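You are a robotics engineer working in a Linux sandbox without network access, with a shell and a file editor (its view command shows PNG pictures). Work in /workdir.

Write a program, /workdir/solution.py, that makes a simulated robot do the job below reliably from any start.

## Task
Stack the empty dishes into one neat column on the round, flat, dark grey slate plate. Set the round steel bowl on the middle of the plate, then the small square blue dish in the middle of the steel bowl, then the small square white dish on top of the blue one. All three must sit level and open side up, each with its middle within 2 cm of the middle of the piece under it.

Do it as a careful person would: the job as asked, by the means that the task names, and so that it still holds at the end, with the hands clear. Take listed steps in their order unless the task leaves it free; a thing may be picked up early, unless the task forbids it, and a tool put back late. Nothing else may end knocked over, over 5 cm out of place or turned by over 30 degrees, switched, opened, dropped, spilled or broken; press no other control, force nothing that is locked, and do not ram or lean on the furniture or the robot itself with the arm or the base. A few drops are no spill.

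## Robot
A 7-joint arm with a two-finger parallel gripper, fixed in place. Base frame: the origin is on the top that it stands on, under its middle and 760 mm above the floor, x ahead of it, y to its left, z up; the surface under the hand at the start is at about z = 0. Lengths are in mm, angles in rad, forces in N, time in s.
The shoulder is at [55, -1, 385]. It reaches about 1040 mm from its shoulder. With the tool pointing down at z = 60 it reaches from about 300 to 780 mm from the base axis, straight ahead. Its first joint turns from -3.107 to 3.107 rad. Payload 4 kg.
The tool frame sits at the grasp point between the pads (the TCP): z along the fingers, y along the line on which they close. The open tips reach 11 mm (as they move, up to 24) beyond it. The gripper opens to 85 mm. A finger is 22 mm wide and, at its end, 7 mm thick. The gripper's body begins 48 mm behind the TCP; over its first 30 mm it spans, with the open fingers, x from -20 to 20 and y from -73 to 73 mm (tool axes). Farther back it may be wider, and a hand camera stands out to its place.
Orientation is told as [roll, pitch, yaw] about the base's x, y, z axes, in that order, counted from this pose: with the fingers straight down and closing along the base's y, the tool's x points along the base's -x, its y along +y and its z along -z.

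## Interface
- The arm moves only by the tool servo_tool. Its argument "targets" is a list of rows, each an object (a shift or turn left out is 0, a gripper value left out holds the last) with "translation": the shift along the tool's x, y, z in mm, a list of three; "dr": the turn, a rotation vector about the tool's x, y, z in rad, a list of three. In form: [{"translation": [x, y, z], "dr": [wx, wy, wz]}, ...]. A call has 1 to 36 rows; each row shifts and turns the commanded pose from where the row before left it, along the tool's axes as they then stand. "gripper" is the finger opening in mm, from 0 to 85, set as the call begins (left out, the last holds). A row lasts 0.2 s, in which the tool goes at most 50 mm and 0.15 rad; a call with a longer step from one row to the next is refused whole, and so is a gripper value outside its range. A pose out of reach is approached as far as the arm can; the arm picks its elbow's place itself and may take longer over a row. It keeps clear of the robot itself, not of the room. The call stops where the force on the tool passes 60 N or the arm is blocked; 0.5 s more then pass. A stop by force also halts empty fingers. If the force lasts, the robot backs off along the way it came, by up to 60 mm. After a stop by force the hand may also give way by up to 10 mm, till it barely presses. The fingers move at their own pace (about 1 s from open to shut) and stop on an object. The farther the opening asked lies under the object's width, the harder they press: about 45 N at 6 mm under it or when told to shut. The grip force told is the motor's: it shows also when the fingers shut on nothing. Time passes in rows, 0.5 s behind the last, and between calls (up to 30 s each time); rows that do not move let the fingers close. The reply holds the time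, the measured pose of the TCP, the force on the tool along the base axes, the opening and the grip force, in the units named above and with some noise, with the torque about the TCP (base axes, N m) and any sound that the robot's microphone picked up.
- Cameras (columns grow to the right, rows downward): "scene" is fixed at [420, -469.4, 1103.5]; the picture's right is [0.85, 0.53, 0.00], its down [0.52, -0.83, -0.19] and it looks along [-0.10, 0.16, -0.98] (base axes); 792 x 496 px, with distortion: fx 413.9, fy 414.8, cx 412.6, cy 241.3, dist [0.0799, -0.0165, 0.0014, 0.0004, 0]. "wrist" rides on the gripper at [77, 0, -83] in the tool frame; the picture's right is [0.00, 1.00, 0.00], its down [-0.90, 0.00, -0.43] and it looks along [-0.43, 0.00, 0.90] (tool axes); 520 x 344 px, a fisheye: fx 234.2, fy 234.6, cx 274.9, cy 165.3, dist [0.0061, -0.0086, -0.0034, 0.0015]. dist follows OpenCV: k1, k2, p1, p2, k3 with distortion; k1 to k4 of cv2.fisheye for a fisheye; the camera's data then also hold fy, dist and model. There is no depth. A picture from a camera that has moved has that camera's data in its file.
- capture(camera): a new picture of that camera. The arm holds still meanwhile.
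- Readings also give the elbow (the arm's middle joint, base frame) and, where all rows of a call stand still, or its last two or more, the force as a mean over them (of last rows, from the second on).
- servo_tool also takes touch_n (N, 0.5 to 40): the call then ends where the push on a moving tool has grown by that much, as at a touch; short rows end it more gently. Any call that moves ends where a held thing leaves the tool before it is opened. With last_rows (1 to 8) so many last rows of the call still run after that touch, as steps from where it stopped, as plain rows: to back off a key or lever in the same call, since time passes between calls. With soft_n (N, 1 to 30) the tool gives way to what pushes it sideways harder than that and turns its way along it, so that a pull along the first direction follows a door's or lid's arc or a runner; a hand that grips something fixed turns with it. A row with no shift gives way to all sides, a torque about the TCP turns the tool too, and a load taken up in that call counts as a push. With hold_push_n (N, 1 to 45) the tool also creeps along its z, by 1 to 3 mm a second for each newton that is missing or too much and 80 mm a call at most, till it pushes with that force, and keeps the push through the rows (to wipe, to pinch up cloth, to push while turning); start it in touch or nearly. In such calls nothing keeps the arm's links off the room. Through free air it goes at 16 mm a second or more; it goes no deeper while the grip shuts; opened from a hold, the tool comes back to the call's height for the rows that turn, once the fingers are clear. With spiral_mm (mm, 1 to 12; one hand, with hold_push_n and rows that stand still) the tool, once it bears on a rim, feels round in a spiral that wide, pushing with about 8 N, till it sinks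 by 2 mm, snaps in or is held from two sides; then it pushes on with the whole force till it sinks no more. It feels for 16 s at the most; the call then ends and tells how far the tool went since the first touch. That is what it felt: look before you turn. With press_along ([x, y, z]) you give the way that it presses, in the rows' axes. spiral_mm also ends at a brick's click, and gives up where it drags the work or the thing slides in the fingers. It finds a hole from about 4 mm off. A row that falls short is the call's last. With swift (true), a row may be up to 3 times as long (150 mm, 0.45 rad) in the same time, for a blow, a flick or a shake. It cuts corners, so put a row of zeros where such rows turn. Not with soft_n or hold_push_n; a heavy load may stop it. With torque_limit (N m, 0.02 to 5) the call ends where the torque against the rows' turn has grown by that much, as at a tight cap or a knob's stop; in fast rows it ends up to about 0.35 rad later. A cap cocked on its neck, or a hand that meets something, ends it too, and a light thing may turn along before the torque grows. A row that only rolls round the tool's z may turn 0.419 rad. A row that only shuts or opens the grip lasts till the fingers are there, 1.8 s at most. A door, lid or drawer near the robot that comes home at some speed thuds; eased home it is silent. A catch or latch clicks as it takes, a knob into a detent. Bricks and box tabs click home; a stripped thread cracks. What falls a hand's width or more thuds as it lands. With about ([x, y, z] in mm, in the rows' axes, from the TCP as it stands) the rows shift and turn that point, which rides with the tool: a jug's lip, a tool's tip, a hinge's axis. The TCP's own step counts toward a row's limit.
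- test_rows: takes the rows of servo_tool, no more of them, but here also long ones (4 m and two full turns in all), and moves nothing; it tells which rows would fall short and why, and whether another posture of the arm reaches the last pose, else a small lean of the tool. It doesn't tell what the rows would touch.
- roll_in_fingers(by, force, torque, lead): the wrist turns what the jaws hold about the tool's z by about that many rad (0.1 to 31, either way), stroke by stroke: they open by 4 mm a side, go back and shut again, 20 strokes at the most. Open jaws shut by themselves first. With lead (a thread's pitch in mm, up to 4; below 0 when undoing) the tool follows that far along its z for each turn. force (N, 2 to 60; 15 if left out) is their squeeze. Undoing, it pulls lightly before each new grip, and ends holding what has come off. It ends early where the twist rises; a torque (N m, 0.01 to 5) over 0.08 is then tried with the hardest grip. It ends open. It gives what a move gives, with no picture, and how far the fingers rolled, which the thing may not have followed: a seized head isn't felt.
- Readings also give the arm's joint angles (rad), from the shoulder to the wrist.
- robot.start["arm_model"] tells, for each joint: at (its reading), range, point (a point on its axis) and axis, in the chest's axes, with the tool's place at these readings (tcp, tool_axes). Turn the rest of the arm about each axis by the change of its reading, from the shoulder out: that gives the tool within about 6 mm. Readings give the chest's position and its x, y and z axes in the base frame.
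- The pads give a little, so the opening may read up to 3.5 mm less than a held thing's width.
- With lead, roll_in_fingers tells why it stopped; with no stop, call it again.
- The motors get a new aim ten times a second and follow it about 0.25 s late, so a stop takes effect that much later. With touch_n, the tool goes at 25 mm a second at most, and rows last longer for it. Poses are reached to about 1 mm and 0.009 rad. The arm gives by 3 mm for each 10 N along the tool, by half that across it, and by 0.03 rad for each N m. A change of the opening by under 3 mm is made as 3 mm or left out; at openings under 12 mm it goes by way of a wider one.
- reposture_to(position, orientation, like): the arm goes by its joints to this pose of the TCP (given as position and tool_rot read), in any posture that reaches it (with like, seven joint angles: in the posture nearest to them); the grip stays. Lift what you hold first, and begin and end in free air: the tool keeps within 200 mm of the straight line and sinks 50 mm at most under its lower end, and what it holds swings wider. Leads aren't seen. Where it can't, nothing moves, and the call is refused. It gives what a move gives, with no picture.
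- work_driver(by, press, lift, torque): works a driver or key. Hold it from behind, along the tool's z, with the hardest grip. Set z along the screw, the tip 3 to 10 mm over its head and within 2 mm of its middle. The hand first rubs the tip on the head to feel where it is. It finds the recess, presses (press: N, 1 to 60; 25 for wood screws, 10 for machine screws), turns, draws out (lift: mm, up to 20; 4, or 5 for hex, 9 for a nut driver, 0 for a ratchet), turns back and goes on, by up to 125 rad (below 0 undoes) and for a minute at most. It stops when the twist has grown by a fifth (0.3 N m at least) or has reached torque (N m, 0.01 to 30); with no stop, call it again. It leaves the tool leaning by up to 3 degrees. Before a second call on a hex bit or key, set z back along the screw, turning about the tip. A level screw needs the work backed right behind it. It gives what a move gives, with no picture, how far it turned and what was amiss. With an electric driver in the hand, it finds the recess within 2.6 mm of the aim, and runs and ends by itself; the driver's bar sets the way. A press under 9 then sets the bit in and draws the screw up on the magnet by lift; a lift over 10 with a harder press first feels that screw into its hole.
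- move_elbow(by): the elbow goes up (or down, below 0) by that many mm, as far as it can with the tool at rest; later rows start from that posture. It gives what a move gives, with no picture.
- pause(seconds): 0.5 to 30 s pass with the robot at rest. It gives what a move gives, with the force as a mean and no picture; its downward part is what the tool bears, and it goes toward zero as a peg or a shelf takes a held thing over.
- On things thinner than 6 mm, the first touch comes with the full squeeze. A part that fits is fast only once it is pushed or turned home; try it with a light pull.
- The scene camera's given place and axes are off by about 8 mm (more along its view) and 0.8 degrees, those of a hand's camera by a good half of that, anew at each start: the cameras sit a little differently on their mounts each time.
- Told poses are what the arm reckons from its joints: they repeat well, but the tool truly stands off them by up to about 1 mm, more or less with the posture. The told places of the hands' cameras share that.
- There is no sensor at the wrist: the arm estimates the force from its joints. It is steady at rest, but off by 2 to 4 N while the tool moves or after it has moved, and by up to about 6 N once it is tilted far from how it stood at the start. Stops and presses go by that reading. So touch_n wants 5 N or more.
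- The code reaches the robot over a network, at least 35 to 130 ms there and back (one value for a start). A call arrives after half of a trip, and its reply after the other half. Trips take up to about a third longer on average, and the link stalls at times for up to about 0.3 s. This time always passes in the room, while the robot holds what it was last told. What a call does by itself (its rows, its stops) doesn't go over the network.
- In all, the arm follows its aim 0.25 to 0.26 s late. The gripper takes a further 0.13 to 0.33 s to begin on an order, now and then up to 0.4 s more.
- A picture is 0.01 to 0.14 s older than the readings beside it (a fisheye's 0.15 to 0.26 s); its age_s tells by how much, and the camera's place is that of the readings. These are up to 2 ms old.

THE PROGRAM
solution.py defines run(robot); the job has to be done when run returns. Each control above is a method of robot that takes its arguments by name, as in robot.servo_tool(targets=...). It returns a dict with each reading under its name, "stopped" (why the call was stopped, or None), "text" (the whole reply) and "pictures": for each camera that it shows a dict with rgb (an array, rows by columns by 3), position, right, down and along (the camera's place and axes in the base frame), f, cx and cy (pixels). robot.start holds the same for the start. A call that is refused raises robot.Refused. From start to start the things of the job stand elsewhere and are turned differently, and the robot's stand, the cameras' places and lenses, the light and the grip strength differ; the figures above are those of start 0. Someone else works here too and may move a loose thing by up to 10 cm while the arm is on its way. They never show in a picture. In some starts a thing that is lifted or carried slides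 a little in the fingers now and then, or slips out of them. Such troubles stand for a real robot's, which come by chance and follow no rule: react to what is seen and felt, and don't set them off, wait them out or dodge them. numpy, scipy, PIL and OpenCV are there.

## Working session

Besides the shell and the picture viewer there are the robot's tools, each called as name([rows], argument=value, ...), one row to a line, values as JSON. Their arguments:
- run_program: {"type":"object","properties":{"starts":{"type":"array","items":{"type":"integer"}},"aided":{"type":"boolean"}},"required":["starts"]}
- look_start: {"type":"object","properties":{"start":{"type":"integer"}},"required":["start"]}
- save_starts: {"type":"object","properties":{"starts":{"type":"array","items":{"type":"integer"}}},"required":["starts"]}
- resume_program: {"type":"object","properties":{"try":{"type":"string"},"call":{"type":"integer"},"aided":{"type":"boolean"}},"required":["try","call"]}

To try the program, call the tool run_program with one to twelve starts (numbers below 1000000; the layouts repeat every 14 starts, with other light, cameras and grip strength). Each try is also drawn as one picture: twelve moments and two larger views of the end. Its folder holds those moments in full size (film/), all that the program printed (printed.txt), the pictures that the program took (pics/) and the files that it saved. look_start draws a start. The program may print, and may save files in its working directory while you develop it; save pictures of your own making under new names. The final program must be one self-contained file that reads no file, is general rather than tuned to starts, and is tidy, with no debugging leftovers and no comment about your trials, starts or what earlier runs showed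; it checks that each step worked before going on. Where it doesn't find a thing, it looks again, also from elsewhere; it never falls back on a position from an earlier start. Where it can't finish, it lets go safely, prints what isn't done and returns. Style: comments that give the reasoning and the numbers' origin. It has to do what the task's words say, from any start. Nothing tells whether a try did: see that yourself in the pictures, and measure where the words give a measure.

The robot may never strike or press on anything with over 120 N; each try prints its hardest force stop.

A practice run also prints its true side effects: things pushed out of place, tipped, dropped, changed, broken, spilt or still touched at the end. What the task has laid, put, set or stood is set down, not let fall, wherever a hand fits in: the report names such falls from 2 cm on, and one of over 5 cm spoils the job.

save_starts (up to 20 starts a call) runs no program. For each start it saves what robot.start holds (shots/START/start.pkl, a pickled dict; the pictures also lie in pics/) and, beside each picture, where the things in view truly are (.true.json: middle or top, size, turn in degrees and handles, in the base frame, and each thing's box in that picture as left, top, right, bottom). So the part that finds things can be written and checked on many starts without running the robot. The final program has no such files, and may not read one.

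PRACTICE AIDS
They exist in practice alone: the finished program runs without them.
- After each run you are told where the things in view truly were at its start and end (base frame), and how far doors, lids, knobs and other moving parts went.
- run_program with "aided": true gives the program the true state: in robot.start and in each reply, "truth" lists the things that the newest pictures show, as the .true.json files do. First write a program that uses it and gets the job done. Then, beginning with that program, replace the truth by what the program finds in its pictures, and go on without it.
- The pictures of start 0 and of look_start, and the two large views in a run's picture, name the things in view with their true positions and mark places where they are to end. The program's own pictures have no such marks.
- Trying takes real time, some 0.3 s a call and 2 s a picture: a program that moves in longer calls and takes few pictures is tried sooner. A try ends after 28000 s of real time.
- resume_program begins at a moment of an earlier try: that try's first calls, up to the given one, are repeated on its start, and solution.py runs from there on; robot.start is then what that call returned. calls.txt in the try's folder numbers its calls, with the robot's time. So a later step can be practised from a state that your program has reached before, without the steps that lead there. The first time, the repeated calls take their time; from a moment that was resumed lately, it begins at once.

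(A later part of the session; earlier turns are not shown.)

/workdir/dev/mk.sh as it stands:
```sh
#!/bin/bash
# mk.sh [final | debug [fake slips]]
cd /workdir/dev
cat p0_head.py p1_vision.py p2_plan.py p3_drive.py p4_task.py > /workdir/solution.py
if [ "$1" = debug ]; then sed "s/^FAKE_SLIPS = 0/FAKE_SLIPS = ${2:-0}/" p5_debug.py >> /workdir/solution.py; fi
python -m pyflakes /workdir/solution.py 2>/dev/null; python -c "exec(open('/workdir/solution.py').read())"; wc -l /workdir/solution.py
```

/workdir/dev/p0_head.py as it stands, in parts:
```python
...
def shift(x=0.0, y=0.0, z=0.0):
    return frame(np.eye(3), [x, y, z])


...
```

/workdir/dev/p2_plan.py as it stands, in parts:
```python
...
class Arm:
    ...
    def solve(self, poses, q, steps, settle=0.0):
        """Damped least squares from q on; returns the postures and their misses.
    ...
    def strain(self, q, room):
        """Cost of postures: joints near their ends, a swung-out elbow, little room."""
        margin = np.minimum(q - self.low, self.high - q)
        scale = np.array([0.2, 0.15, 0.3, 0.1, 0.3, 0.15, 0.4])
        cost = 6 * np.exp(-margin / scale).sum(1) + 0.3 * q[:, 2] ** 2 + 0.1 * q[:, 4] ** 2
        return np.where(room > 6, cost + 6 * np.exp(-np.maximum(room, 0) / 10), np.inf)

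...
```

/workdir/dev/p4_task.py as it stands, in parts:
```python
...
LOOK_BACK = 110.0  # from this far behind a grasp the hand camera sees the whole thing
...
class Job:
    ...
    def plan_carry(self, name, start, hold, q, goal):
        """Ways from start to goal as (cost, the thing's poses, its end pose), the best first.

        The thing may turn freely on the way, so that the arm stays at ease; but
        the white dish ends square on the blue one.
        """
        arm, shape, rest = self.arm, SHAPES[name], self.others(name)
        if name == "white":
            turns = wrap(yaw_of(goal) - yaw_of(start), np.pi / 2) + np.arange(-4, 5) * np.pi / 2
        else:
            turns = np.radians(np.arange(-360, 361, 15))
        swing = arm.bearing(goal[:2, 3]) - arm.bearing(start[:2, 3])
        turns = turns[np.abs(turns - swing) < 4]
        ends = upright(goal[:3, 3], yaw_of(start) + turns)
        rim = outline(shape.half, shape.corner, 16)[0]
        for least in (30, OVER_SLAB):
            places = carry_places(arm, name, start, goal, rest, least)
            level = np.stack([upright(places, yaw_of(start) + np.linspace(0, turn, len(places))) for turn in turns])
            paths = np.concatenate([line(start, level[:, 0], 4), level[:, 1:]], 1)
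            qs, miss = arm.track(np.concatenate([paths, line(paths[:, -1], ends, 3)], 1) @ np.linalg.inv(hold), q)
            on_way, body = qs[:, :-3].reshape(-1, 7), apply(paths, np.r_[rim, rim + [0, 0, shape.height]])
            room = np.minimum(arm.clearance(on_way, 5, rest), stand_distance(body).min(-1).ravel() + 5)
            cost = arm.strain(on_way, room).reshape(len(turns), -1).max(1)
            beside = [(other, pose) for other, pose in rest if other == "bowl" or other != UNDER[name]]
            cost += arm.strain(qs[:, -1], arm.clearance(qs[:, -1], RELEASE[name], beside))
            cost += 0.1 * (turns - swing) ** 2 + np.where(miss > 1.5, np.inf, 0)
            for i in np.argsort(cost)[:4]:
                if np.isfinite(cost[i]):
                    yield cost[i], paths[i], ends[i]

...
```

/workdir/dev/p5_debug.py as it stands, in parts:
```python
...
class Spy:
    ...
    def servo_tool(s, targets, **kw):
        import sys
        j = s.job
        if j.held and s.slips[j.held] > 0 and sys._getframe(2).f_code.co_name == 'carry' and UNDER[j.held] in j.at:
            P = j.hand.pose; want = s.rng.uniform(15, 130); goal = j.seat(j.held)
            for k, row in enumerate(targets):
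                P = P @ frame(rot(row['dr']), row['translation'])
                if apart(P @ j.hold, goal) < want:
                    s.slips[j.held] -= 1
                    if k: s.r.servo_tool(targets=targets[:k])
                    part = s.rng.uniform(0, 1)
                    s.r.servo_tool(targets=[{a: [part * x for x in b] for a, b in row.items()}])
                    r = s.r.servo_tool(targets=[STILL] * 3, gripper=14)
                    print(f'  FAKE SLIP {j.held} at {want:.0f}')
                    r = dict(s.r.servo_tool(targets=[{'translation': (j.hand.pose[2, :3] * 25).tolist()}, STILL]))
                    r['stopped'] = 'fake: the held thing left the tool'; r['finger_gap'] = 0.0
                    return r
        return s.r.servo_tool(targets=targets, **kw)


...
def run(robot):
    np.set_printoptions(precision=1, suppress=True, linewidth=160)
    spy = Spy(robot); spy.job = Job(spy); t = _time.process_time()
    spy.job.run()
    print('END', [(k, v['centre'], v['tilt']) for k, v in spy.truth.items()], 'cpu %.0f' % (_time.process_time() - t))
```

View /tmp/s.png

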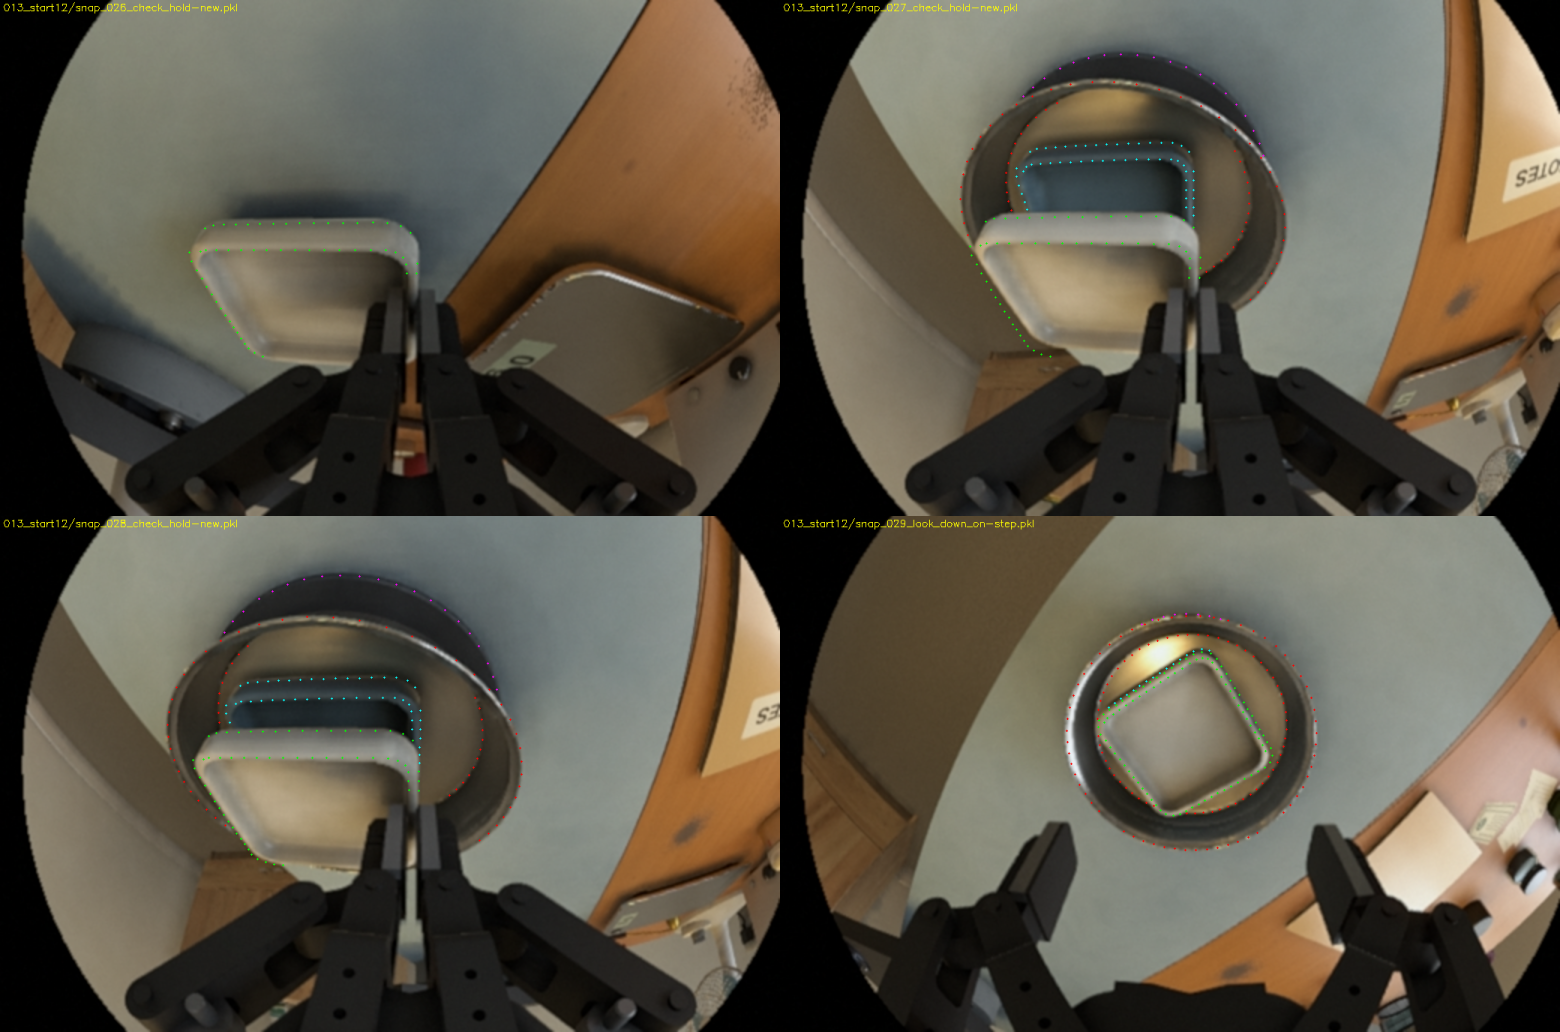

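View /workdir/runs/013_start35/film.png

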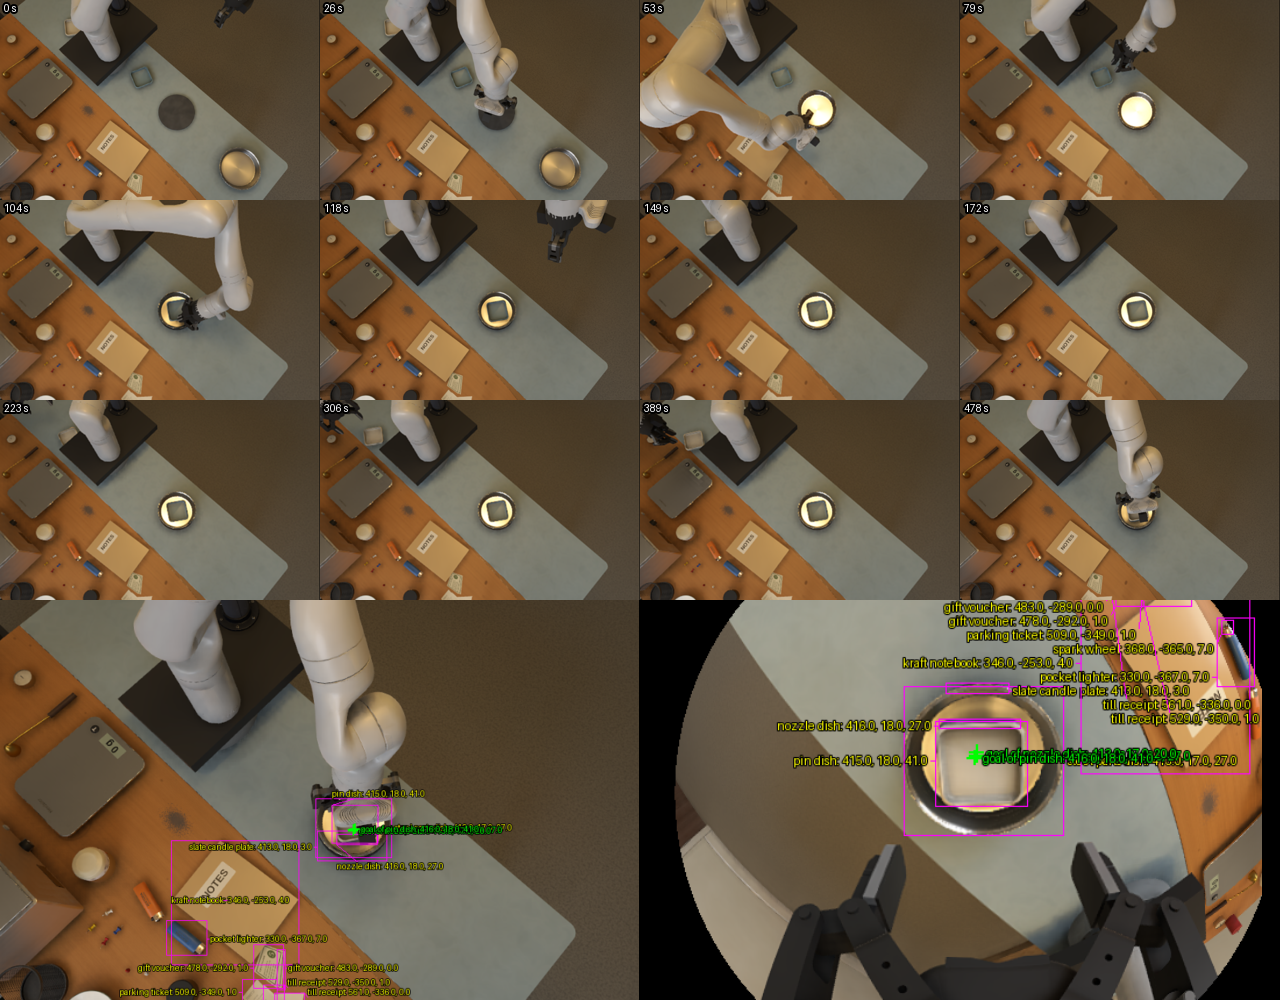

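```bash
cd /workdir; cat > solution.py <<'E'
def run(robot):
    print(robot.start["text"][:900])
E
```

```text
(no output)
```

resume_program(try="013_start12", call=94)

```text
start 12: the program ran to its end; ended at 176 s after 0 calls; force stops 0; side effects: none; picture: runs/014_start12/film.png
truly, at the start (base frame, mm): steel parts dish middle [650.0, 614.0, 21.0], turned 111.0 degrees; slate candle plate middle [465.0, 433.0, 3.0], turned 93.0 degrees; nozzle dish middle [346.0, 286.0, 7.0], turned 29.0 degrees; parts dish top [650.0, 614.0, 14.0], turned 111.0 degrees; pin dish middle [285.0, 86.0, 7.0], turned 156.0 degrees
truly, at the end (base frame, mm): steel parts dish middle [467.0, 432.0, 27.0], turned 93.0 degrees; slate candle plate middle [465.0, 433.0, 3.0], turned 93.0 degrees; nozzle dish middle [463.0, 437.0, 27.0], turned 29.0 degrees; parts dish top [467.0, 432.0, 20.0], turned 93.0 degrees; pin dish middle [463.0, 436.0, 41.0], turned 119.0 degrees; kraft notebook middle [671.0, 243.0, 4.0], turned 142.0 degrees; pocket lighter middle [668.0, 75.0, 7.0], turned -57.0 degrees; dial middle [594.0, -28.0, 48.0], turned to 0.0 degrees (shut 0.0, open 355.0)
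truly, parts that move: kitchen scale tare button slides from 0 (shut) to 2 (open) mm: -0 at the start, -0 to -0 on the way, -0 at the end; dial turns from 0 (shut) to 355 (open) degrees: 0 at the start, 0 to 0 on the way, 0 at the end; top desk drawer unit drawer slides from 0 (shut) to 455 (open) mm: 0 at the start, 0 to 0 on the way, 0 at the end; ultrasonic bath timer knob turns from 0 (shut) to 270 (open) degrees: 0 at the start, 0 to 0 on the way, 0 at the end; ultrasonic bath power button slides from 0 (shut) to 2 (open) mm: -0 at the start, -0 to -0 on the way, -0 at the end
time_s: 176.0
position: [489.8, 406.9, 68.5]
tool_rot: [-0.009, -0.392, -2.634]
wrist_force: [1.6, -1.0, 0.9]
mean force: [1.54, -1.09, 1.2]
torque: [0.1, 0.13, -0.21]
finger_gap: 18.0
grasp_force: 0.2
joint angles: [0.691, 1.381, -0.084, 0.553, -0.007, 1.592, -0.216]
elbow: [382.1, 259.0, 465.0]
joints allow a turn about the tool's z of: [2.967, -3.491]
chest position: [-0.1, -0.2, 384.9]
chest axes: [[1.0, 0.0, 0.0], [0.0, 1.0, 0.0], [0.0, 0.0, 1.0]]
```

resume_program(try="013_start12", call=95)

```text
start 12: the program ran to its end; ended at 178 s after 0 calls; force stops 0; side effects: none; picture: runs/015_start12/film.png
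truly, at the start (base frame, mm): steel parts dish middle [650.0, 614.0, 21.0], turned 111.0 degrees; slate candle plate middle [465.0, 433.0, 3.0], turned 93.0 degrees; nozzle dish middle [346.0, 286.0, 7.0], turned 29.0 degrees; parts dish top [650.0, 614.0, 14.0], turned 111.0 degrees; pin dish middle [285.0, 86.0, 7.0], turned 156.0 degrees
truly, at the end (base frame, mm): steel parts dish middle [467.0, 432.0, 27.0], turned 93.0 degrees; slate candle plate middle [465.0, 433.0, 3.0], turned 93.0 degrees; nozzle dish middle [463.0, 437.0, 27.0], turned 29.0 degrees; parts dish top [467.0, 432.0, 20.0], turned 93.0 degrees; pin dish middle [463.0, 436.0, 41.0], turned 119.0 degrees; kraft notebook middle [671.0, 243.0, 4.0], turned 142.0 degrees; pocket lighter middle [740.0, 151.0, 7.0], turned -39.0 degrees; spark wheel middle [702.0, 93.0, 7.0], turned to 0.0 degrees (shut 0.0, open 360.0); pocket lighter middle [668.0, 75.0, 7.0], turned -57.0 degrees
truly, parts that move: dial turns from 0 (shut) to 355 (open) degrees: 0 at the start, 0 to 0 on the way, 0 at the end; spark wheel turns from 0 (shut) to 360 (open) degrees: 0 at the start, 0 to 0 on the way, 0 at the end
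time_s: 177.9
position: [514.4, 419.9, 147.5]
tool_rot: [-0.009, -0.391, -2.634]
wrist_force: [1.0, -0.3, 0.3]
torque: [-0.02, 0.12, -0.3]
finger_gap: 18.0
grasp_force: 0.0
joint angles: [0.702, 1.489, -0.065, 0.037, -0.026, 1.997, -0.22]
elbow: [384.0, 266.1, 419.2]
out of reach, approached as far as the arm can: row 6 (row 6: joint 4 at its end (1 is at the shoulder); short by 14.0 mm and 0.0 rad)
joints allow a turn about the tool's z of: [2.793, -3.142]
chest position: [-0.1, -0.2, 384.9]
chest axes: [[1.0, 0.0, 0.0], [0.0, 1.0, 0.0], [0.0, 0.0, 1.0]]
```

```bash
cd /workdir/dev; cat > ed.py <<'E'
def sub(f,*pairs):
    s=open(f).read()
    for a,b in pairs:
        assert s.count(a)==1,(f,a,s.count(a))
        s=s.replace(a,b)
    open(f,'w').write(s)
E
python - <<'E'
from ed import sub
sub('p4_task.py',
("""            cost += 0.1 * (turns - swing) ** 2 + np.where(miss > 1.5, np.inf, 0)
""","""            backed, short = arm.solve(ends @ np.linalg.inv(hold) @ shift(z=-LOOK_BACK), qs[:, -1], 10)
            cost += 0.5 * arm.strain(backed, np.full(len(turns), 100)) + 0.2 * short
            cost += 0.1 * (turns - swing) ** 2 + np.where(miss > 1.5, np.inf, 0)
"""))
sub('p5_debug.py',
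("        return s.r.servo_tool(targets=targets, **kw)\n","""        r = s.r.servo_tool(targets=targets, **kw)
        open('log.txt', 'a').write(f"#{s.n} {sys._getframe(2).f_code.co_name} {len(targets)} {kw} | " + ' | '.join(l for l in r['text'].splitlines() if not l.startswith(('chest', 'elbow', 'joints allow', 'torque'))) + '\\n')
        return r
"""),
("""    spy.job.run()
""","""    global print
    _print = print
    def print(*a):
        open('log.txt', 'a').write('>>' + ' '.join(map(str, a)) + '\\n')
        if not str(a[0]).startswith('  '): _print(*[str(x)[:150] for x in a])
    spy.job.run()
"""),
("def run(robot):\n","def run(robot):\n    global print\n"),
("    global print\n    _print = print\n","    import builtins; _print = builtins.print\n"))
E
./mk.sh debug 5
```

```text
1353 /workdir/solution.py
```

run_program(starts=[13,10,20], aided=true)

```text
start 13: the program ran to its end; ended at 3707 s after 1602 calls; force stops 0; side effects: none; picture: runs/016_start13/film.png
truly, at the start (base frame, mm): steel parts dish middle [258.0, -29.0, 21.0], turned 138.0 degrees; slate candle plate middle [488.0, -34.0, 3.0], turned -70.0 degrees; nozzle dish middle [698.0, 104.0, 7.0], turned -12.0 degrees; parts dish top [258.0, -29.0, 14.0], turned 138.0 degrees; pin dish middle [867.0, 6.0, 7.0], turned 59.0 degrees; kraft notebook middle [354.0, 253.0, 4.0], turned -83.0 degrees; pocket lighter middle [475.0, 370.0, 7.0], turned 78.0 degrees; dial middle [600.0, 390.0, 48.0], turned to 0.0 degrees (shut 0.0, open 355.0); pocket lighter middle [370.0, 367.0, 7.0], turned 96.0 degrees; kitchen timer middle [600.0, 390.0, 17.0], turned 0.0 degrees; push pin middle [520.0, 438.0, 4.0], turned 0.0 degrees; gift voucher middle [222.0,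 291.0, 1.0], its own corners [[218.0, 258.0, 2.0], [256.0, 274.0, 1.0], [233.0, 321.0, 1.0], [181.0, 312.0, 1.0]], 100% lying open; push pin middle [480.0, 442.0, 4.0], turned 0.0 degrees; gift voucher middle [217.0, 289.0, 0.0], its own corners [[214.0, 255.0, 1.0], [253.0, 274.0, 1.0], [228.0, 320.0, 0.0], [172.0, 308.0, 1.0]], 100% lying open; kitchen scale middle [770.0, 290.0, 9.0], turned 0.0 degrees
truly, at the end (base frame, mm): steel parts dish middle [489.0, -35.0, 27.0], turned 168.0 degrees; slate candle plate middle [488.0, -34.0, 3.0], turned -70.0 degrees; nozzle dish middle [489.0, -35.0, 27.0], turned -22.0 degrees; parts dish top [489.0, -35.0, 20.0], turned 168.0 degrees; pin dish middle [505.0, -39.0, 48.0], turned 30.0 degrees; torch tail cap middle [65.0, 317.0, 112.0], turned -90.0 degrees
truly, parts that move: dial turns from 0 (shut) to 355 (open) degrees: 0 at the start, 0 to 0 on the way, 0 at the end; kitchen scale tare button slides from 0 (shut) to 2 (open) mm: -0 at the start, -0 to -0 on the way, -0 at the end; ultrasonic bath timer knob turns from 0 (shut) to 270 (open) degrees: 0 at the start, 0 to 0 on the way, 0 at the end; ultrasonic bath power button slides from 0 (shut) to 2 (open) mm: -0 at the start, -0 to -0 on the way, -0 at the end
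Trouble: fake: the held thing left the tool
Trouble: fake: the held thing left the tool
Trouble: fake: the held thing left the tool
Trouble: fake: the held thing left the tool
Trouble: fake: the held thing left the tool
Trouble: fake: the held thing left the tool
Trouble: fake: the held thing left the tool
Trouble: fake: the held thing left the tool
Trouble: fake: the held thing left the tool
Trouble: fake: the held thing left the tool
Trouble: the fingers met something on their way to the blue
Trouble: the blue is nowhere to be seen
Trouble: the blue is nowhere to be seen
Trouble: the blue is nowhere to be seen
Trouble: the blue is nowhere to be seen
Trouble: the blue is nowhere to be seen
Trouble: the blue is nowhere to be seen
Trouble: the blue is nowhere to be seen
Trouble: the blue is nowhere to be seen
Trouble: the blue is nowhere to be seen
Trouble: the blue is nowhere to be seen
Trouble: the blue is nowhere to be seen
Trouble: the blue is nowhere to be seen
Trouble: the blue is nowhere to be seen
Trouble: the blue is nowhere to be seen
Trouble: the blue is nowhere to be seen
Trouble: the blue is nowhere to be seen
Trouble: the blue is nowhere to be seen
Trouble: the blue is nowhere to be seen
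Trouble: the blue is nowhere to be seen
Trouble: the blue is nowhere to be seen
Trouble: the blue is nowhere to be seen
Trouble: the blue is nowhere to be seen
Trouble: the blue is nowhere to be seen
Trouble: the blue is nowhere to be seen
Trouble: the blue is nowhere to be seen
Trouble: the blue is nowhere to be seen
Trouble: the blue is nowhere to be seen
Trouble: the blue is nowhere to be seen
Not done: the blue on the bowl, the white on the blue
END [('bowl', [489.0, -35.0, 27.0], 0), ('plate', [488.0, -34.0, 3.0], 0), ('blue', [489.0, -35.0, 27.0], 0), ('white', [505.0, -39.0, 48.0], 7)] cpu 2080

start 10: the program ran to its end; ended at 616 s after 265 calls; force stops 0; side effects: none; picture: runs/016_start10/film.png
truly, at the start (base frame, mm): steel parts dish middle [671.0, 647.0, 21.0], turned 171.0 degrees; slate candle plate middle [317.0, 390.0, 3.0], turned 50.0 degrees; nozzle dish middle [284.0, 73.0, 7.0], turned 63.0 degrees; parts dish top [671.0, 647.0, 14.0], turned 171.0 degrees; pin dish middle [359.0, 242.0, 7.0], turned -42.0 degrees
truly, at the end (base frame, mm): steel parts dish middle [314.0, 390.0, 27.0], turned -168.0 degrees; slate candle plate middle [317.0, 390.0, 3.0], turned 50.0 degrees; nozzle dish middle [316.0, 391.0, 27.0], turned 89.0 degrees; parts dish top [314.0, 390.0, 20.0], turned -168.0 degrees; pin dish middle [319.0, 390.0, 41.0], turned -91.0 degrees; kraft notebook middle [671.0, 243.0, 4.0], turned 142.0 degrees
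truly, parts that move: kitchen scale tare button slides from 0 (shut) to 2 (open) mm: -0 at the start, -0 to -0 on the way, -0 at the end; dial turns from 0 (shut) to 355 (open) degrees: 0 at the start, 0 to 0 on the way, 0 at the end; spark wheel turns from 0 (shut) to 360 (open) degrees: 0 at the start, 0 to 0 on the way, 0 at the end; ultrasonic bath timer knob turns from 0 (shut) to 270 (open) degrees: 0 at the start, 0 to 0 on the way, 0 at the end; ultrasonic bath power button slides from 0 (shut) to 2 (open) mm: -0 at the start, -0 to -0 on the way, -0 at the end
Trouble: fake: the held thing left the tool
Trouble: fake: the held thing left the tool
Trouble: fake: the held thing left the tool
Trouble: fake: the held thing left the tool
Trouble: fake: the held thing left the tool
Trouble: fake: the held thing left the tool
Trouble: fake: the held thing left the tool
Trouble: fake: the held thing left the tool
Trouble: fake: the held thing left the tool
Trouble: fake: the held thing left the tool
Done: bowl, blue dish and white dish are stacked on the plate.
END [('bowl', [314.0, 390.0, 27.0], 0), ('plate', [317.0, 390.0, 3.0], 0), ('blue', [316.0, 391.0, 27.0], 0), ('white', [319.0, 390.0, 41.0], 0)] cpu 309

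start 20: the program ran to its end; ended at 488 s after 218 calls; force stops 0; side effects: none; picture: runs/016_start20/film.png
truly, at the start (base frame, mm): steel parts dish middle [934.0, -10.0, 21.0], turned -28.0 degrees; slate candle plate middle [595.0, 46.0, 3.0], turned 11.0 degrees; nozzle dish middle [370.0, -81.0, 7.0], turned 140.0 degrees; parts dish top [934.0, -10.0, 14.0], turned -28.0 degrees; pin dish middle [367.0, 69.0, 7.0], turned -39.0 degrees; kraft notebook middle [646.0, -253.0, 4.0], turned 97.0 degrees; pocket lighter middle [630.0, -367.0, 7.0], turned -84.0 degrees; pocket lighter middle [525.0, -370.0, 7.0], turned -102.0 degrees; gift voucher middle [778.0, -292.0, 1.0], its own corners [[782.0, -258.0, 2.0], [744.0, -275.0, 1.0], [767.0, -322.0, 1.0], [819.0, -313.0, 1.0]], 100% lying open; gift voucher middle [783.0, -289.0, 0.0], its own corners [[786.0, -255.0, 1.0], [747.0, -275.0, 1.0], [772.0, -320.0, 0.0], [828.0, -308.0, 1.0]], 100% lying open; dial middle [400.0, -390.0, 48.0], turned to 0.0 degrees (shut 0.0, open 355.0)
truly, at the end (base frame, mm): steel parts dish middle [595.0, 47.0, 27.0], turned 11.0 degrees; slate candle plate middle [597.0, 46.0, 3.0], turned 11.0 degrees; nozzle dish middle [596.0, 43.0, 27.0], turned 163.0 degrees; parts dish top [595.0, 47.0, 20.0], turned 11.0 degrees; pin dish middle [595.0, 41.0, 41.0], turned -17.0 degrees; kraft notebook middle [646.0, -253.0, 4.0], turned 97.0 degrees; gift voucher middle [778.0, -292.0, 1.0], its own corners [[782.0, -258.0, 2.0], [744.0, -275.0, 1.0], [767.0, -322.0, 1.0], [819.0, -313.0, 1.0]], 100% lying open; gift voucher middle [783.0, -289.0, 0.0], its own corners [[786.0, -255.0, 1.0], [747.0, -275.0, 1.0], [772.0, -320.0, 0.0],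 [828.0, -308.0, 1.0]], 100% lying open
truly, parts that move: dial turns from 0 (shut) to 355 (open) degrees: 0 at the start, 0 to 0 on the way, 0 at the end; torch button slides from 0 (shut) to 2 (open) mm: -0 at the start, -0 to -0 on the way, -0 at the end; ring box lid turns from 0 (shut) to 100 (open) degrees: -0 at the start, -0 to -0 on the way, -0 at the end; spark wheel turns from 0 (shut) to 360 (open) degrees: 0 at the start, 0 to 0 on the way, 0 at the end; ultrasonic bath timer knob turns from 0 (shut) to 270 (open) degrees: 0 at the start, 0 to 0 on the way, 0 at the end; kitchen scale tare button slides from 0 (shut) to 2 (open) mm: -0 at the start, -0 to -0 on the way, -0 at the end
Trouble: fake: the held thing left the tool
Trouble: fake: the held thing left the tool
Trouble: fake: the held thing left the tool
Trouble: stopped in row 5: the held thing left the tool; the commanded pose is now the measured one
Trouble: fake: the held thing left the tool
Trouble: fake: the held thing left the tool
Trouble: fake: the held thing left the tool
Trouble: fake: the held thing left the tool
Done: bowl, blue dish and white dish are stacked on the plate.
END [('bowl', [595.0, 47.0, 27.0], 0), ('plate', [597.0, 46.0, 3.0], 0), ('blue', [596.0, 43.0, 27.0], 0), ('white', [595.0, 41.0, 41.0], 0)] cpu 242
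```

```bash
cd /workdir/runs; grep '^>>' 016_start13/log.txt | cut -c1-170 | head -75
```

```text
>>  FAKE SLIP bowl at 101
>>Trouble: fake: the held thing left the tool
>>  #12 spot plate True 2 true [488.0, -34.0, 3.0] tilt 0 err [-0.4  1.3  0. ] yaw -0 tilt 0
>>  #12 spot bowl True 2 true [392.0, -55.0, 25.0] tilt 5 err [-0.8  1.1 -0.5] yaw 0 tilt -1
>>  #19 spot white False 1 true [867.0, 6.0, 7.0] tilt 0 err [10.3  7.2  0. ] yaw 1 tilt 0
>>  #20 spot white False 1 true [867.0, 6.0, 7.0] tilt 0 err [10.3  7.2  0. ] yaw 1 tilt 0
>>  FAKE SLIP blue at 67
>>Trouble: fake: the held thing left the tool
>>  #24 spot bowl True 2 true [488.0, -35.0, 27.0] tilt 0 err [ 0.8 -0.2  0. ] yaw 0 tilt 0
>>  #24 spot blue True 2 true [670.0, 61.0, 7.0] tilt 0 err [ 0.7 -2.5  0. ] yaw 0 tilt 0
>>  #26 spot blue True 1 true [670.0, 61.0, 7.0] tilt 0 err [-0.4  0.5 -0.9] yaw 2 tilt 5
>>  FAKE SLIP blue at 108
>>Trouble: fake: the held thing left the tool
>>  #29 spot bowl True 2 true [488.0, -35.0, 27.0] tilt 0 err [ 0.6 -0.5 -0. ] yaw 0 tilt 0
>>  #29 spot blue True 2 true [611.0, 23.0, 7.0] tilt 0 err [ 1.2 -0.1  0. ] yaw 0 tilt 0
>>  FAKE SLIP blue at 32
>>Trouble: fake: the held thing left the tool
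>>  #34 spot bowl True 2 true [488.0, -35.0, 27.0] tilt 0 err [ 0.4 -0.3 -0. ] yaw 0 tilt 0
>>  #34 spot blue True 2 true [614.0, 30.0, 7.0] tilt 0 err [ 1.  -2.3  0. ] yaw 1 tilt 0
>>  FAKE SLIP blue at 87
>>Trouble: fake: the held thing left the tool
>>  #39 spot bowl True 2 true [488.0, -35.0, 27.0] tilt 0 err [ 0.7 -0.2 -0. ] yaw 0 tilt 0
>>  #39 spot blue True 2 true [618.0, 37.0, 7.0] tilt 0 err [ 1.2 -0.1  0. ] yaw 1 tilt 0
>>  #40 spot bowl False 1 true [488.0, -35.0, 27.0] tilt 0 err [ 0.7 -0.2 -0. ] yaw 0 tilt 0
>>  FAKE SLIP blue at 105
>>Trouble: fake: the held thing left the tool
>>  #44 spot bowl True 2 true [488.0, -35.0, 27.0] tilt 0 err [ 0.6 -0.   0. ] yaw 0 tilt 0
>>  #44 spot blue True 2 true [619.0, 46.0, 7.0] tilt 0 err [1.2 0.4 0. ] yaw 2 tilt 0
>>  #45 spot bowl False 1 true [488.0, -35.0, 27.0] tilt 0 err [ 0.6 -0.   0. ] yaw 0 tilt 0
>>  FAKE SLIP white at 83
>>Trouble: fake: the held thing left the tool
>>  #56 spot white True 2 true [861.0, -2.0, 7.0] tilt 0 err [-1.   1.5  0. ] yaw 1 tilt 0
>>  FAKE SLIP white at 44
>>Trouble: fake: the held thing left the tool
>>  #61 spot bowl True 2 true [488.0, -35.0, 27.0] tilt 0 err [ 0.1 -0.2  0. ] yaw 0 tilt 0
>>  #61 spot blue False 2 true [488.0, -35.0, 27.0] tilt 0 err [1.9 0.7 0. ] yaw 1 tilt 0
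>>  #61 spot white True 2 true [530.0, -34.0, 50.0] tilt 17 err [0.1 0.5 1.4] yaw -0 tilt -2
>>  FAKE SLIP white at 18
>>Trouble: fake: the held thing left the tool
>>  #66 spot bowl True 2 true [488.0, -35.0, 27.0] tilt 0 err [-0.2  0.1  0. ] yaw 0 tilt 0
>>  #66 spot blue True 2 true [488.0, -35.0, 27.0] tilt 0 err [13.6  1.1  0. ] yaw -42 tilt 0
>>  #66 spot white True 2 true [508.0, -36.0, 48.0] tilt 7 err [-0.6  0.4  0.7] yaw 0 tilt -3
>>  FAKE SLIP white at 25
>>Trouble: fake: the held thing left the tool
>>  #70 spot blue True 1 true [488.0, -35.0, 27.0] tilt 0 err [11.3  2.7  0. ] yaw -38 tilt 0
>>  #71 spot blue True 1 true [488.0, -35.0, 27.0] tilt 0 err [14.6  1.7 -0.2] yaw -39 tilt 4
>>Trouble: the fingers met something on their way to the blue
>>  #73 spot bowl True 2 true [489.0, -35.0, 27.0] tilt 0 err [-1.3  0.5  0. ] yaw 0 tilt 0
>>  #73 spot blue False 2 true [489.0, -35.0, 27.0] tilt 0 err [13.6  1.7 -0.2] yaw -39 tilt 4
>>  reposture [-1.9  0.2  1.   1.5 -0.2  1.3  0.2] [-2.7  0.1  0.   1.4  0.   1.3  0. ]
>>  reposture [-1.1  0.3 -0.9  1.4  0.3  1.3 -0.2] [-0.4  0.1  0.   1.4  0.   1.3  0. ]
>>  reposture [ 0.6  0.2 -0.7  1.4  0.2  1.3 -0.1] [1.2 0.1 0.  1.4 0.  1.3 0. ]
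>>Trouble: the blue is nowhere to be seen
>>  reposture [ 0.2  0.2  0.7  1.5 -0.1  1.3  0.1] [-0.4  0.1  0.   1.4  0.   1.3  0. ]
>>  reposture [-1.3  0.2  0.8  1.5 -0.1  1.3  0.1] [-2.   0.1  0.   1.4  0.   1.3  0. ]
>>  reposture [-0.3  0.3 -1.   1.4  0.3  1.3 -0.2] [0.4 0.1 0.  1.4 0.  1.3 0. ]
>>Trouble: the blue is nowhere to be seen
>>  reposture [-0.8  0.2  0.9  1.5 -0.2  1.3  0.2] [-1.5  0.1  0.   1.4  0.   1.3  0. ]
>>  reposture [-0.3  0.2 -0.9  1.4  0.2  1.3 -0.2] [0.4 0.1 0.  1.4 0.  1.3 0. ]
>>Trouble: the blue is nowhere to be seen
>>  reposture [-0.8  0.2  0.9  1.5 -0.2  1.3  0.2] [-1.5  0.1  0.   1.4  0.   1.3  0. ]
>>  reposture [-0.3  0.2 -0.9  1.4  0.2  1.3 -0.2] [0.4 0.1 0.  1.4 0.  1.3 0. ]
>>Trouble: the blue is nowhere to be seen
>>  reposture [-0.8  0.2  0.9  1.5 -0.2  1.3  0.2] [-1.5  0.1  0.   1.4  0.   1.3  0. ]
>>  reposture [-0.3  0.2 -0.9  1.4  0.2  1.3 -0.2] [0.4 0.1 0.  1.4 0.  1.3 0. ]
>>Trouble: the blue is nowhere to be seen
>>  reposture [-0.8  0.2  0.9  1.5 -0.2  1.3  0.2] [-1.5  0.1  0.   1.4  0.   1.3  0. ]
>>  reposture [-0.3  0.2 -0.9  1.4  0.2  1.3 -0.2] [0.4 0.1 0.  1.4 0.  1.3 0. ]
>>Trouble: the blue is nowhere to be seen
>>  reposture [-0.8  0.2  0.9  1.5 -0.2  1.3  0.2] [-1.5  0.1  0.   1.4  0.   1.3  0. ]
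>>  reposture [-0.3  0.2 -0.9  1.4  0.2  1.3 -0.2] [0.4 0.1 0.  1.4 0.  1.3 0. ]
>>Trouble: the blue is nowhere to be seen
>>  reposture [-0.8  0.2  0.9  1.5 -0.2  1.3  0.2] [-1.5  0.1  0.   1.4  0.   1.3  0. ]
>>  reposture [-0.3  0.2 -0.9  1.4  0.2  1.3 -0.2] [0.4 0.1 0.  1.4 0.  1.3 0. ]
>>Trouble: the blue is nowhere to be seen
```

```bash
cd /workdir/runs; grep '^>>' 016_start10/log.txt | grep -v "spot bowl True 2\|spot plate\|Trouble: fake" | cut -c1-140; echo; grep '^>>' 016_start20/log.txt | grep -v "spot bowl True 2\|spot plate\|Trouble: fake"| cut -c1-140
```

```text
>>  reposture [ 1.4  0.8  0.7  1.8 -0.7  0.9 -0.6] [ 1.   0.7 -0.   1.7  0.   0.7 -1.2]
>>  FAKE SLIP bowl at 30
>>  #9 spot white False 2 true [359.0, 242.0, 7.0] tilt 0 err [ 1.2  0.7 -0. ] yaw 0 tilt 0
>>  #10 spot white False 1 true [359.0, 242.0, 7.0] tilt 0 err [ 1.2  0.7 -0. ] yaw 0 tilt 0
>>  #13 hold bowl true [316.0, 392.0, 50.0] tilt 1 err [ 3.2 -0.   2.4] yaw 0 tilt -0
>>  #14 hold bowl true [315.0, 391.0, 41.0] tilt 1 err [ 3.7 -0.2  1.9] yaw 0 tilt -1
>>  FAKE SLIP blue at 102
>>  #20 spot white False 2 true [359.0, 242.0, 7.0] tilt 0 err [-0.2 -1.4  0. ] yaw 1 tilt 0
>>  #20 spot blue True 2 true [341.0, 259.0, 21.0] tilt 0 err [ 1.8 -0.1 -7.4] yaw 1 tilt 8
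>>  #21 spot blue True 1 true [341.0, 259.0, 21.0] tilt 0 err [ 1.4 -0.3 -6.9] yaw 1 tilt 7
>>  #22 spot blue True 1 true [341.0, 259.0, 21.0] tilt 0 err [ 1.3 -0.1 -4.6] yaw 1 tilt 6
>>  FAKE SLIP blue at 36
>>  #25 spot white True 2 true [360.0, 242.0, 7.0] tilt 0 err [-0.8  2.3  0. ] yaw 1 tilt 0
>>  #25 spot blue True 2 true [324.0, 371.0, 42.0] tilt 18 err [1.7 0.6 0.1] yaw 1 tilt -1
>>  #26 spot white True 1 true [360.0, 242.0, 7.0] tilt 0 err [ 1.8  5.5 -0. ] yaw 1 tilt 0
>>  FAKE SLIP blue at 108
>>  #30 spot white True 2 true [360.0, 242.0, 7.0] tilt 0 err [-1.   2.1 -0. ] yaw 1 tilt 0
>>  #30 spot blue True 2 true [323.0, 372.0, 42.0] tilt 19 err [2.  0.1 0.3] yaw -0 tilt -2
>>  #31 spot white True 1 true [360.0, 242.0, 7.0] tilt 0 err [1.9 5.9 0. ] yaw 1 tilt 0
>>  FAKE SLIP blue at 58
>>  #35 spot white True 2 true [360.0, 242.0, 7.0] tilt 0 err [-1.1  2.3  0. ] yaw 1 tilt 0
>>  #35 spot blue True 2 true [316.0, 391.0, 27.0] tilt 0 err [ 1.9  1.2 -0. ] yaw 0 tilt 0
>>  #36 spot blue True 1 true [316.0, 391.0, 27.0] tilt 0 err [0.9 4.  0. ] yaw 0 tilt 0
>>  FAKE SLIP white at 86
>>  #40 spot blue True 2 true [316.0, 391.0, 27.0] tilt 0 err [ 1.3  1.9 -0. ] yaw 0 tilt 0
>>  #40 spot white True 2 true [368.0, 297.0, 10.0] tilt 5 err [ 2.2  0.1 -3. ] yaw 0 tilt -5
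>>  FAKE SLIP white at 48
>>  #45 spot blue False 2 true [316.0, 391.0, 27.0] tilt 0 err [1.2 2.2 0. ] yaw 1 tilt 0
>>  #45 spot white True 2 true [336.0, 361.0, 49.0] tilt 16 err [1.8 0.8 1. ] yaw 0 tilt -3
>>  FAKE SLIP white at 104
>>  #50 spot blue False 2 true [316.0, 391.0, 27.0] tilt 0 err [1.2 2.2 0. ] yaw 1 tilt 0
>>  #50 spot white True 2 true [337.0, 357.0, 50.0] tilt 17 err [1.5 0.8 0.3] yaw 1 tilt -3
>>  FAKE SLIP white at 17
>>  #55 spot blue False 2 true [316.0, 391.0, 27.0] tilt 0 err [1.2 2.2 0. ] yaw 1 tilt 0
>>  #55 spot white True 2 true [320.0, 384.0, 41.0] tilt 0 err [1.9 0.5 0. ] yaw 1 tilt 0
>>  FAKE SLIP white at 79
>>  #60 spot blue False 2 true [316.0, 391.0, 27.0] tilt 0 err [1.2 2.2 0. ] yaw 1 tilt 0
>>  #60 spot white True 2 true [320.0, 383.0, 41.0] tilt 0 err [1.7 0.5 0. ] yaw 1 tilt 0
>>  #61 spot white True 1 true [320.0, 383.0, 41.0] tilt 0 err [-2.2 11.6  0. ] yaw -1 tilt 0
>>  #66 spot white True 1 true [319.0, 390.0, 41.0] tilt 0 err [-2.2  5.   0. ] yaw 1 tilt 0
>>  #68 spot white True 2 true [319.0, 390.0, 41.0] tilt 0 err [1.7 0.4 0. ] yaw 0 tilt 0
>>Done: bowl, blue dish and white dish are stacked on the plate.
>>END [('bowl', [314.0, 390.0, 27.0], 0), ('plate', [317.0, 390.0, 3.0], 0), ('blue', [316.0, 391.0, 27.0], 0), ('white', [319.0, 390.0, 41.

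>>  FAKE SLIP bowl at 27
>>  FAKE SLIP blue at 36
>>  #20 spot white False 2 true [367.0, 69.0, 7.0] tilt 0 err [ 1.2 -0.2 -0. ] yaw 1 tilt 0
>>  #20 spot blue True 2 true [595.0, 42.0, 27.0] tilt 0 err [ 0.5 -0.4  0. ] yaw 0 tilt 0
>>  FAKE SLIP white at 94
>>  #25 spot blue True 2 true [595.0, 42.0, 27.0] tilt 0 err [0.3 0.7 0. ] yaw -0 tilt 0
>>  #25 spot white True 2 true [487.0, 83.0, 10.0] tilt 5 err [ 0.2 -0.  -3. ] yaw -0 tilt -5
>>Trouble: stopped in row 5: the held thing left the tool; the commanded pose is now the measured one
>>  #29 spot blue True 2 true [596.0, 42.0, 27.0] tilt 0 err [0.6 0.4 0. ] yaw -0 tilt 0
>>  #29 spot white True 2 true [476.0, 90.0, 7.0] tilt 0 err [1.1 0.  0. ] yaw 1 tilt 0
>>  #31 spot white True 1 true [476.0, 90.0, 7.0] tilt 0 err [4.  1.2 0. ] yaw 0 tilt 0
>>  FAKE SLIP white at 57
>>  #34 spot blue True 2 true [596.0, 42.0, 27.0] tilt 0 err [-0.5 -1.3  0. ] yaw -0 tilt 0
>>  #34 spot white True 2 true [473.0, 94.0, 7.0] tilt 0 err [ 1.1 -0.2  0. ] yaw 1 tilt 0
>>  FAKE SLIP white at 52
>>  #39 spot blue False 2 true [596.0, 42.0, 27.0] tilt 0 err [2.9 1.6 0. ] yaw 0 tilt 0
>>  #39 spot white True 2 true [562.0, 64.0, 50.0] tilt 15 err [ 0.9  0.7 -1.5] yaw -0 tilt -3
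>>  FAKE SLIP white at 96
>>  #44 spot blue False 2 true [596.0, 42.0, 27.0] tilt 0 err [2.9 1.6 0. ] yaw 0 tilt 0
>>  #44 spot white True 2 true [557.0, 66.0, 51.0] tilt 17 err [ 0.6 -0.8 -5.8] yaw 1 tilt -5
>>  #45 spot white True 1 true [557.0, 66.0, 51.0] tilt 17 err [ 0.5 -0.8 -5.4] yaw 1 tilt -5
>>  #46 spot white True 1 true [557.0, 66.0, 51.0] tilt 17 err [ 0.8 -1.8 -5.3] yaw 1 tilt -5
>>  FAKE SLIP white at 55
>>  #49 spot blue False 2 true [596.0, 43.0, 27.0] tilt 0 err [2.9 0.6 0. ] yaw -1 tilt 0
>>  #49 spot white True 2 true [555.0, 67.0, 51.0] tilt 18 err [-0.3 -1.1 -6.2] yaw 1 tilt -3
>>  #50 spot white True 1 true [555.0, 67.0, 51.0] tilt 18 err [ 0.9 -2.1 -5.8] yaw 1 tilt -3
>>  #51 spot white True 1 true [555.0, 67.0, 51.0] tilt 18 err [ 1.9 -2.  -4.5] yaw 0 tilt -1
>>  #57 spot white True 2 true [595.0, 41.0, 41.0] tilt 0 err [ 0.4 -1.2  0. ] yaw 1 tilt 0
>>Done: bowl, blue dish and white dish are stacked on the plate.
>>END [('bowl', [595.0, 47.0, 27.0], 0), ('plate', [597.0, 46.0, 3.0], 0), ('blue', [596.0, 43.0, 27.0], 0), ('white', [595.0, 41.0, 41.0], 
```

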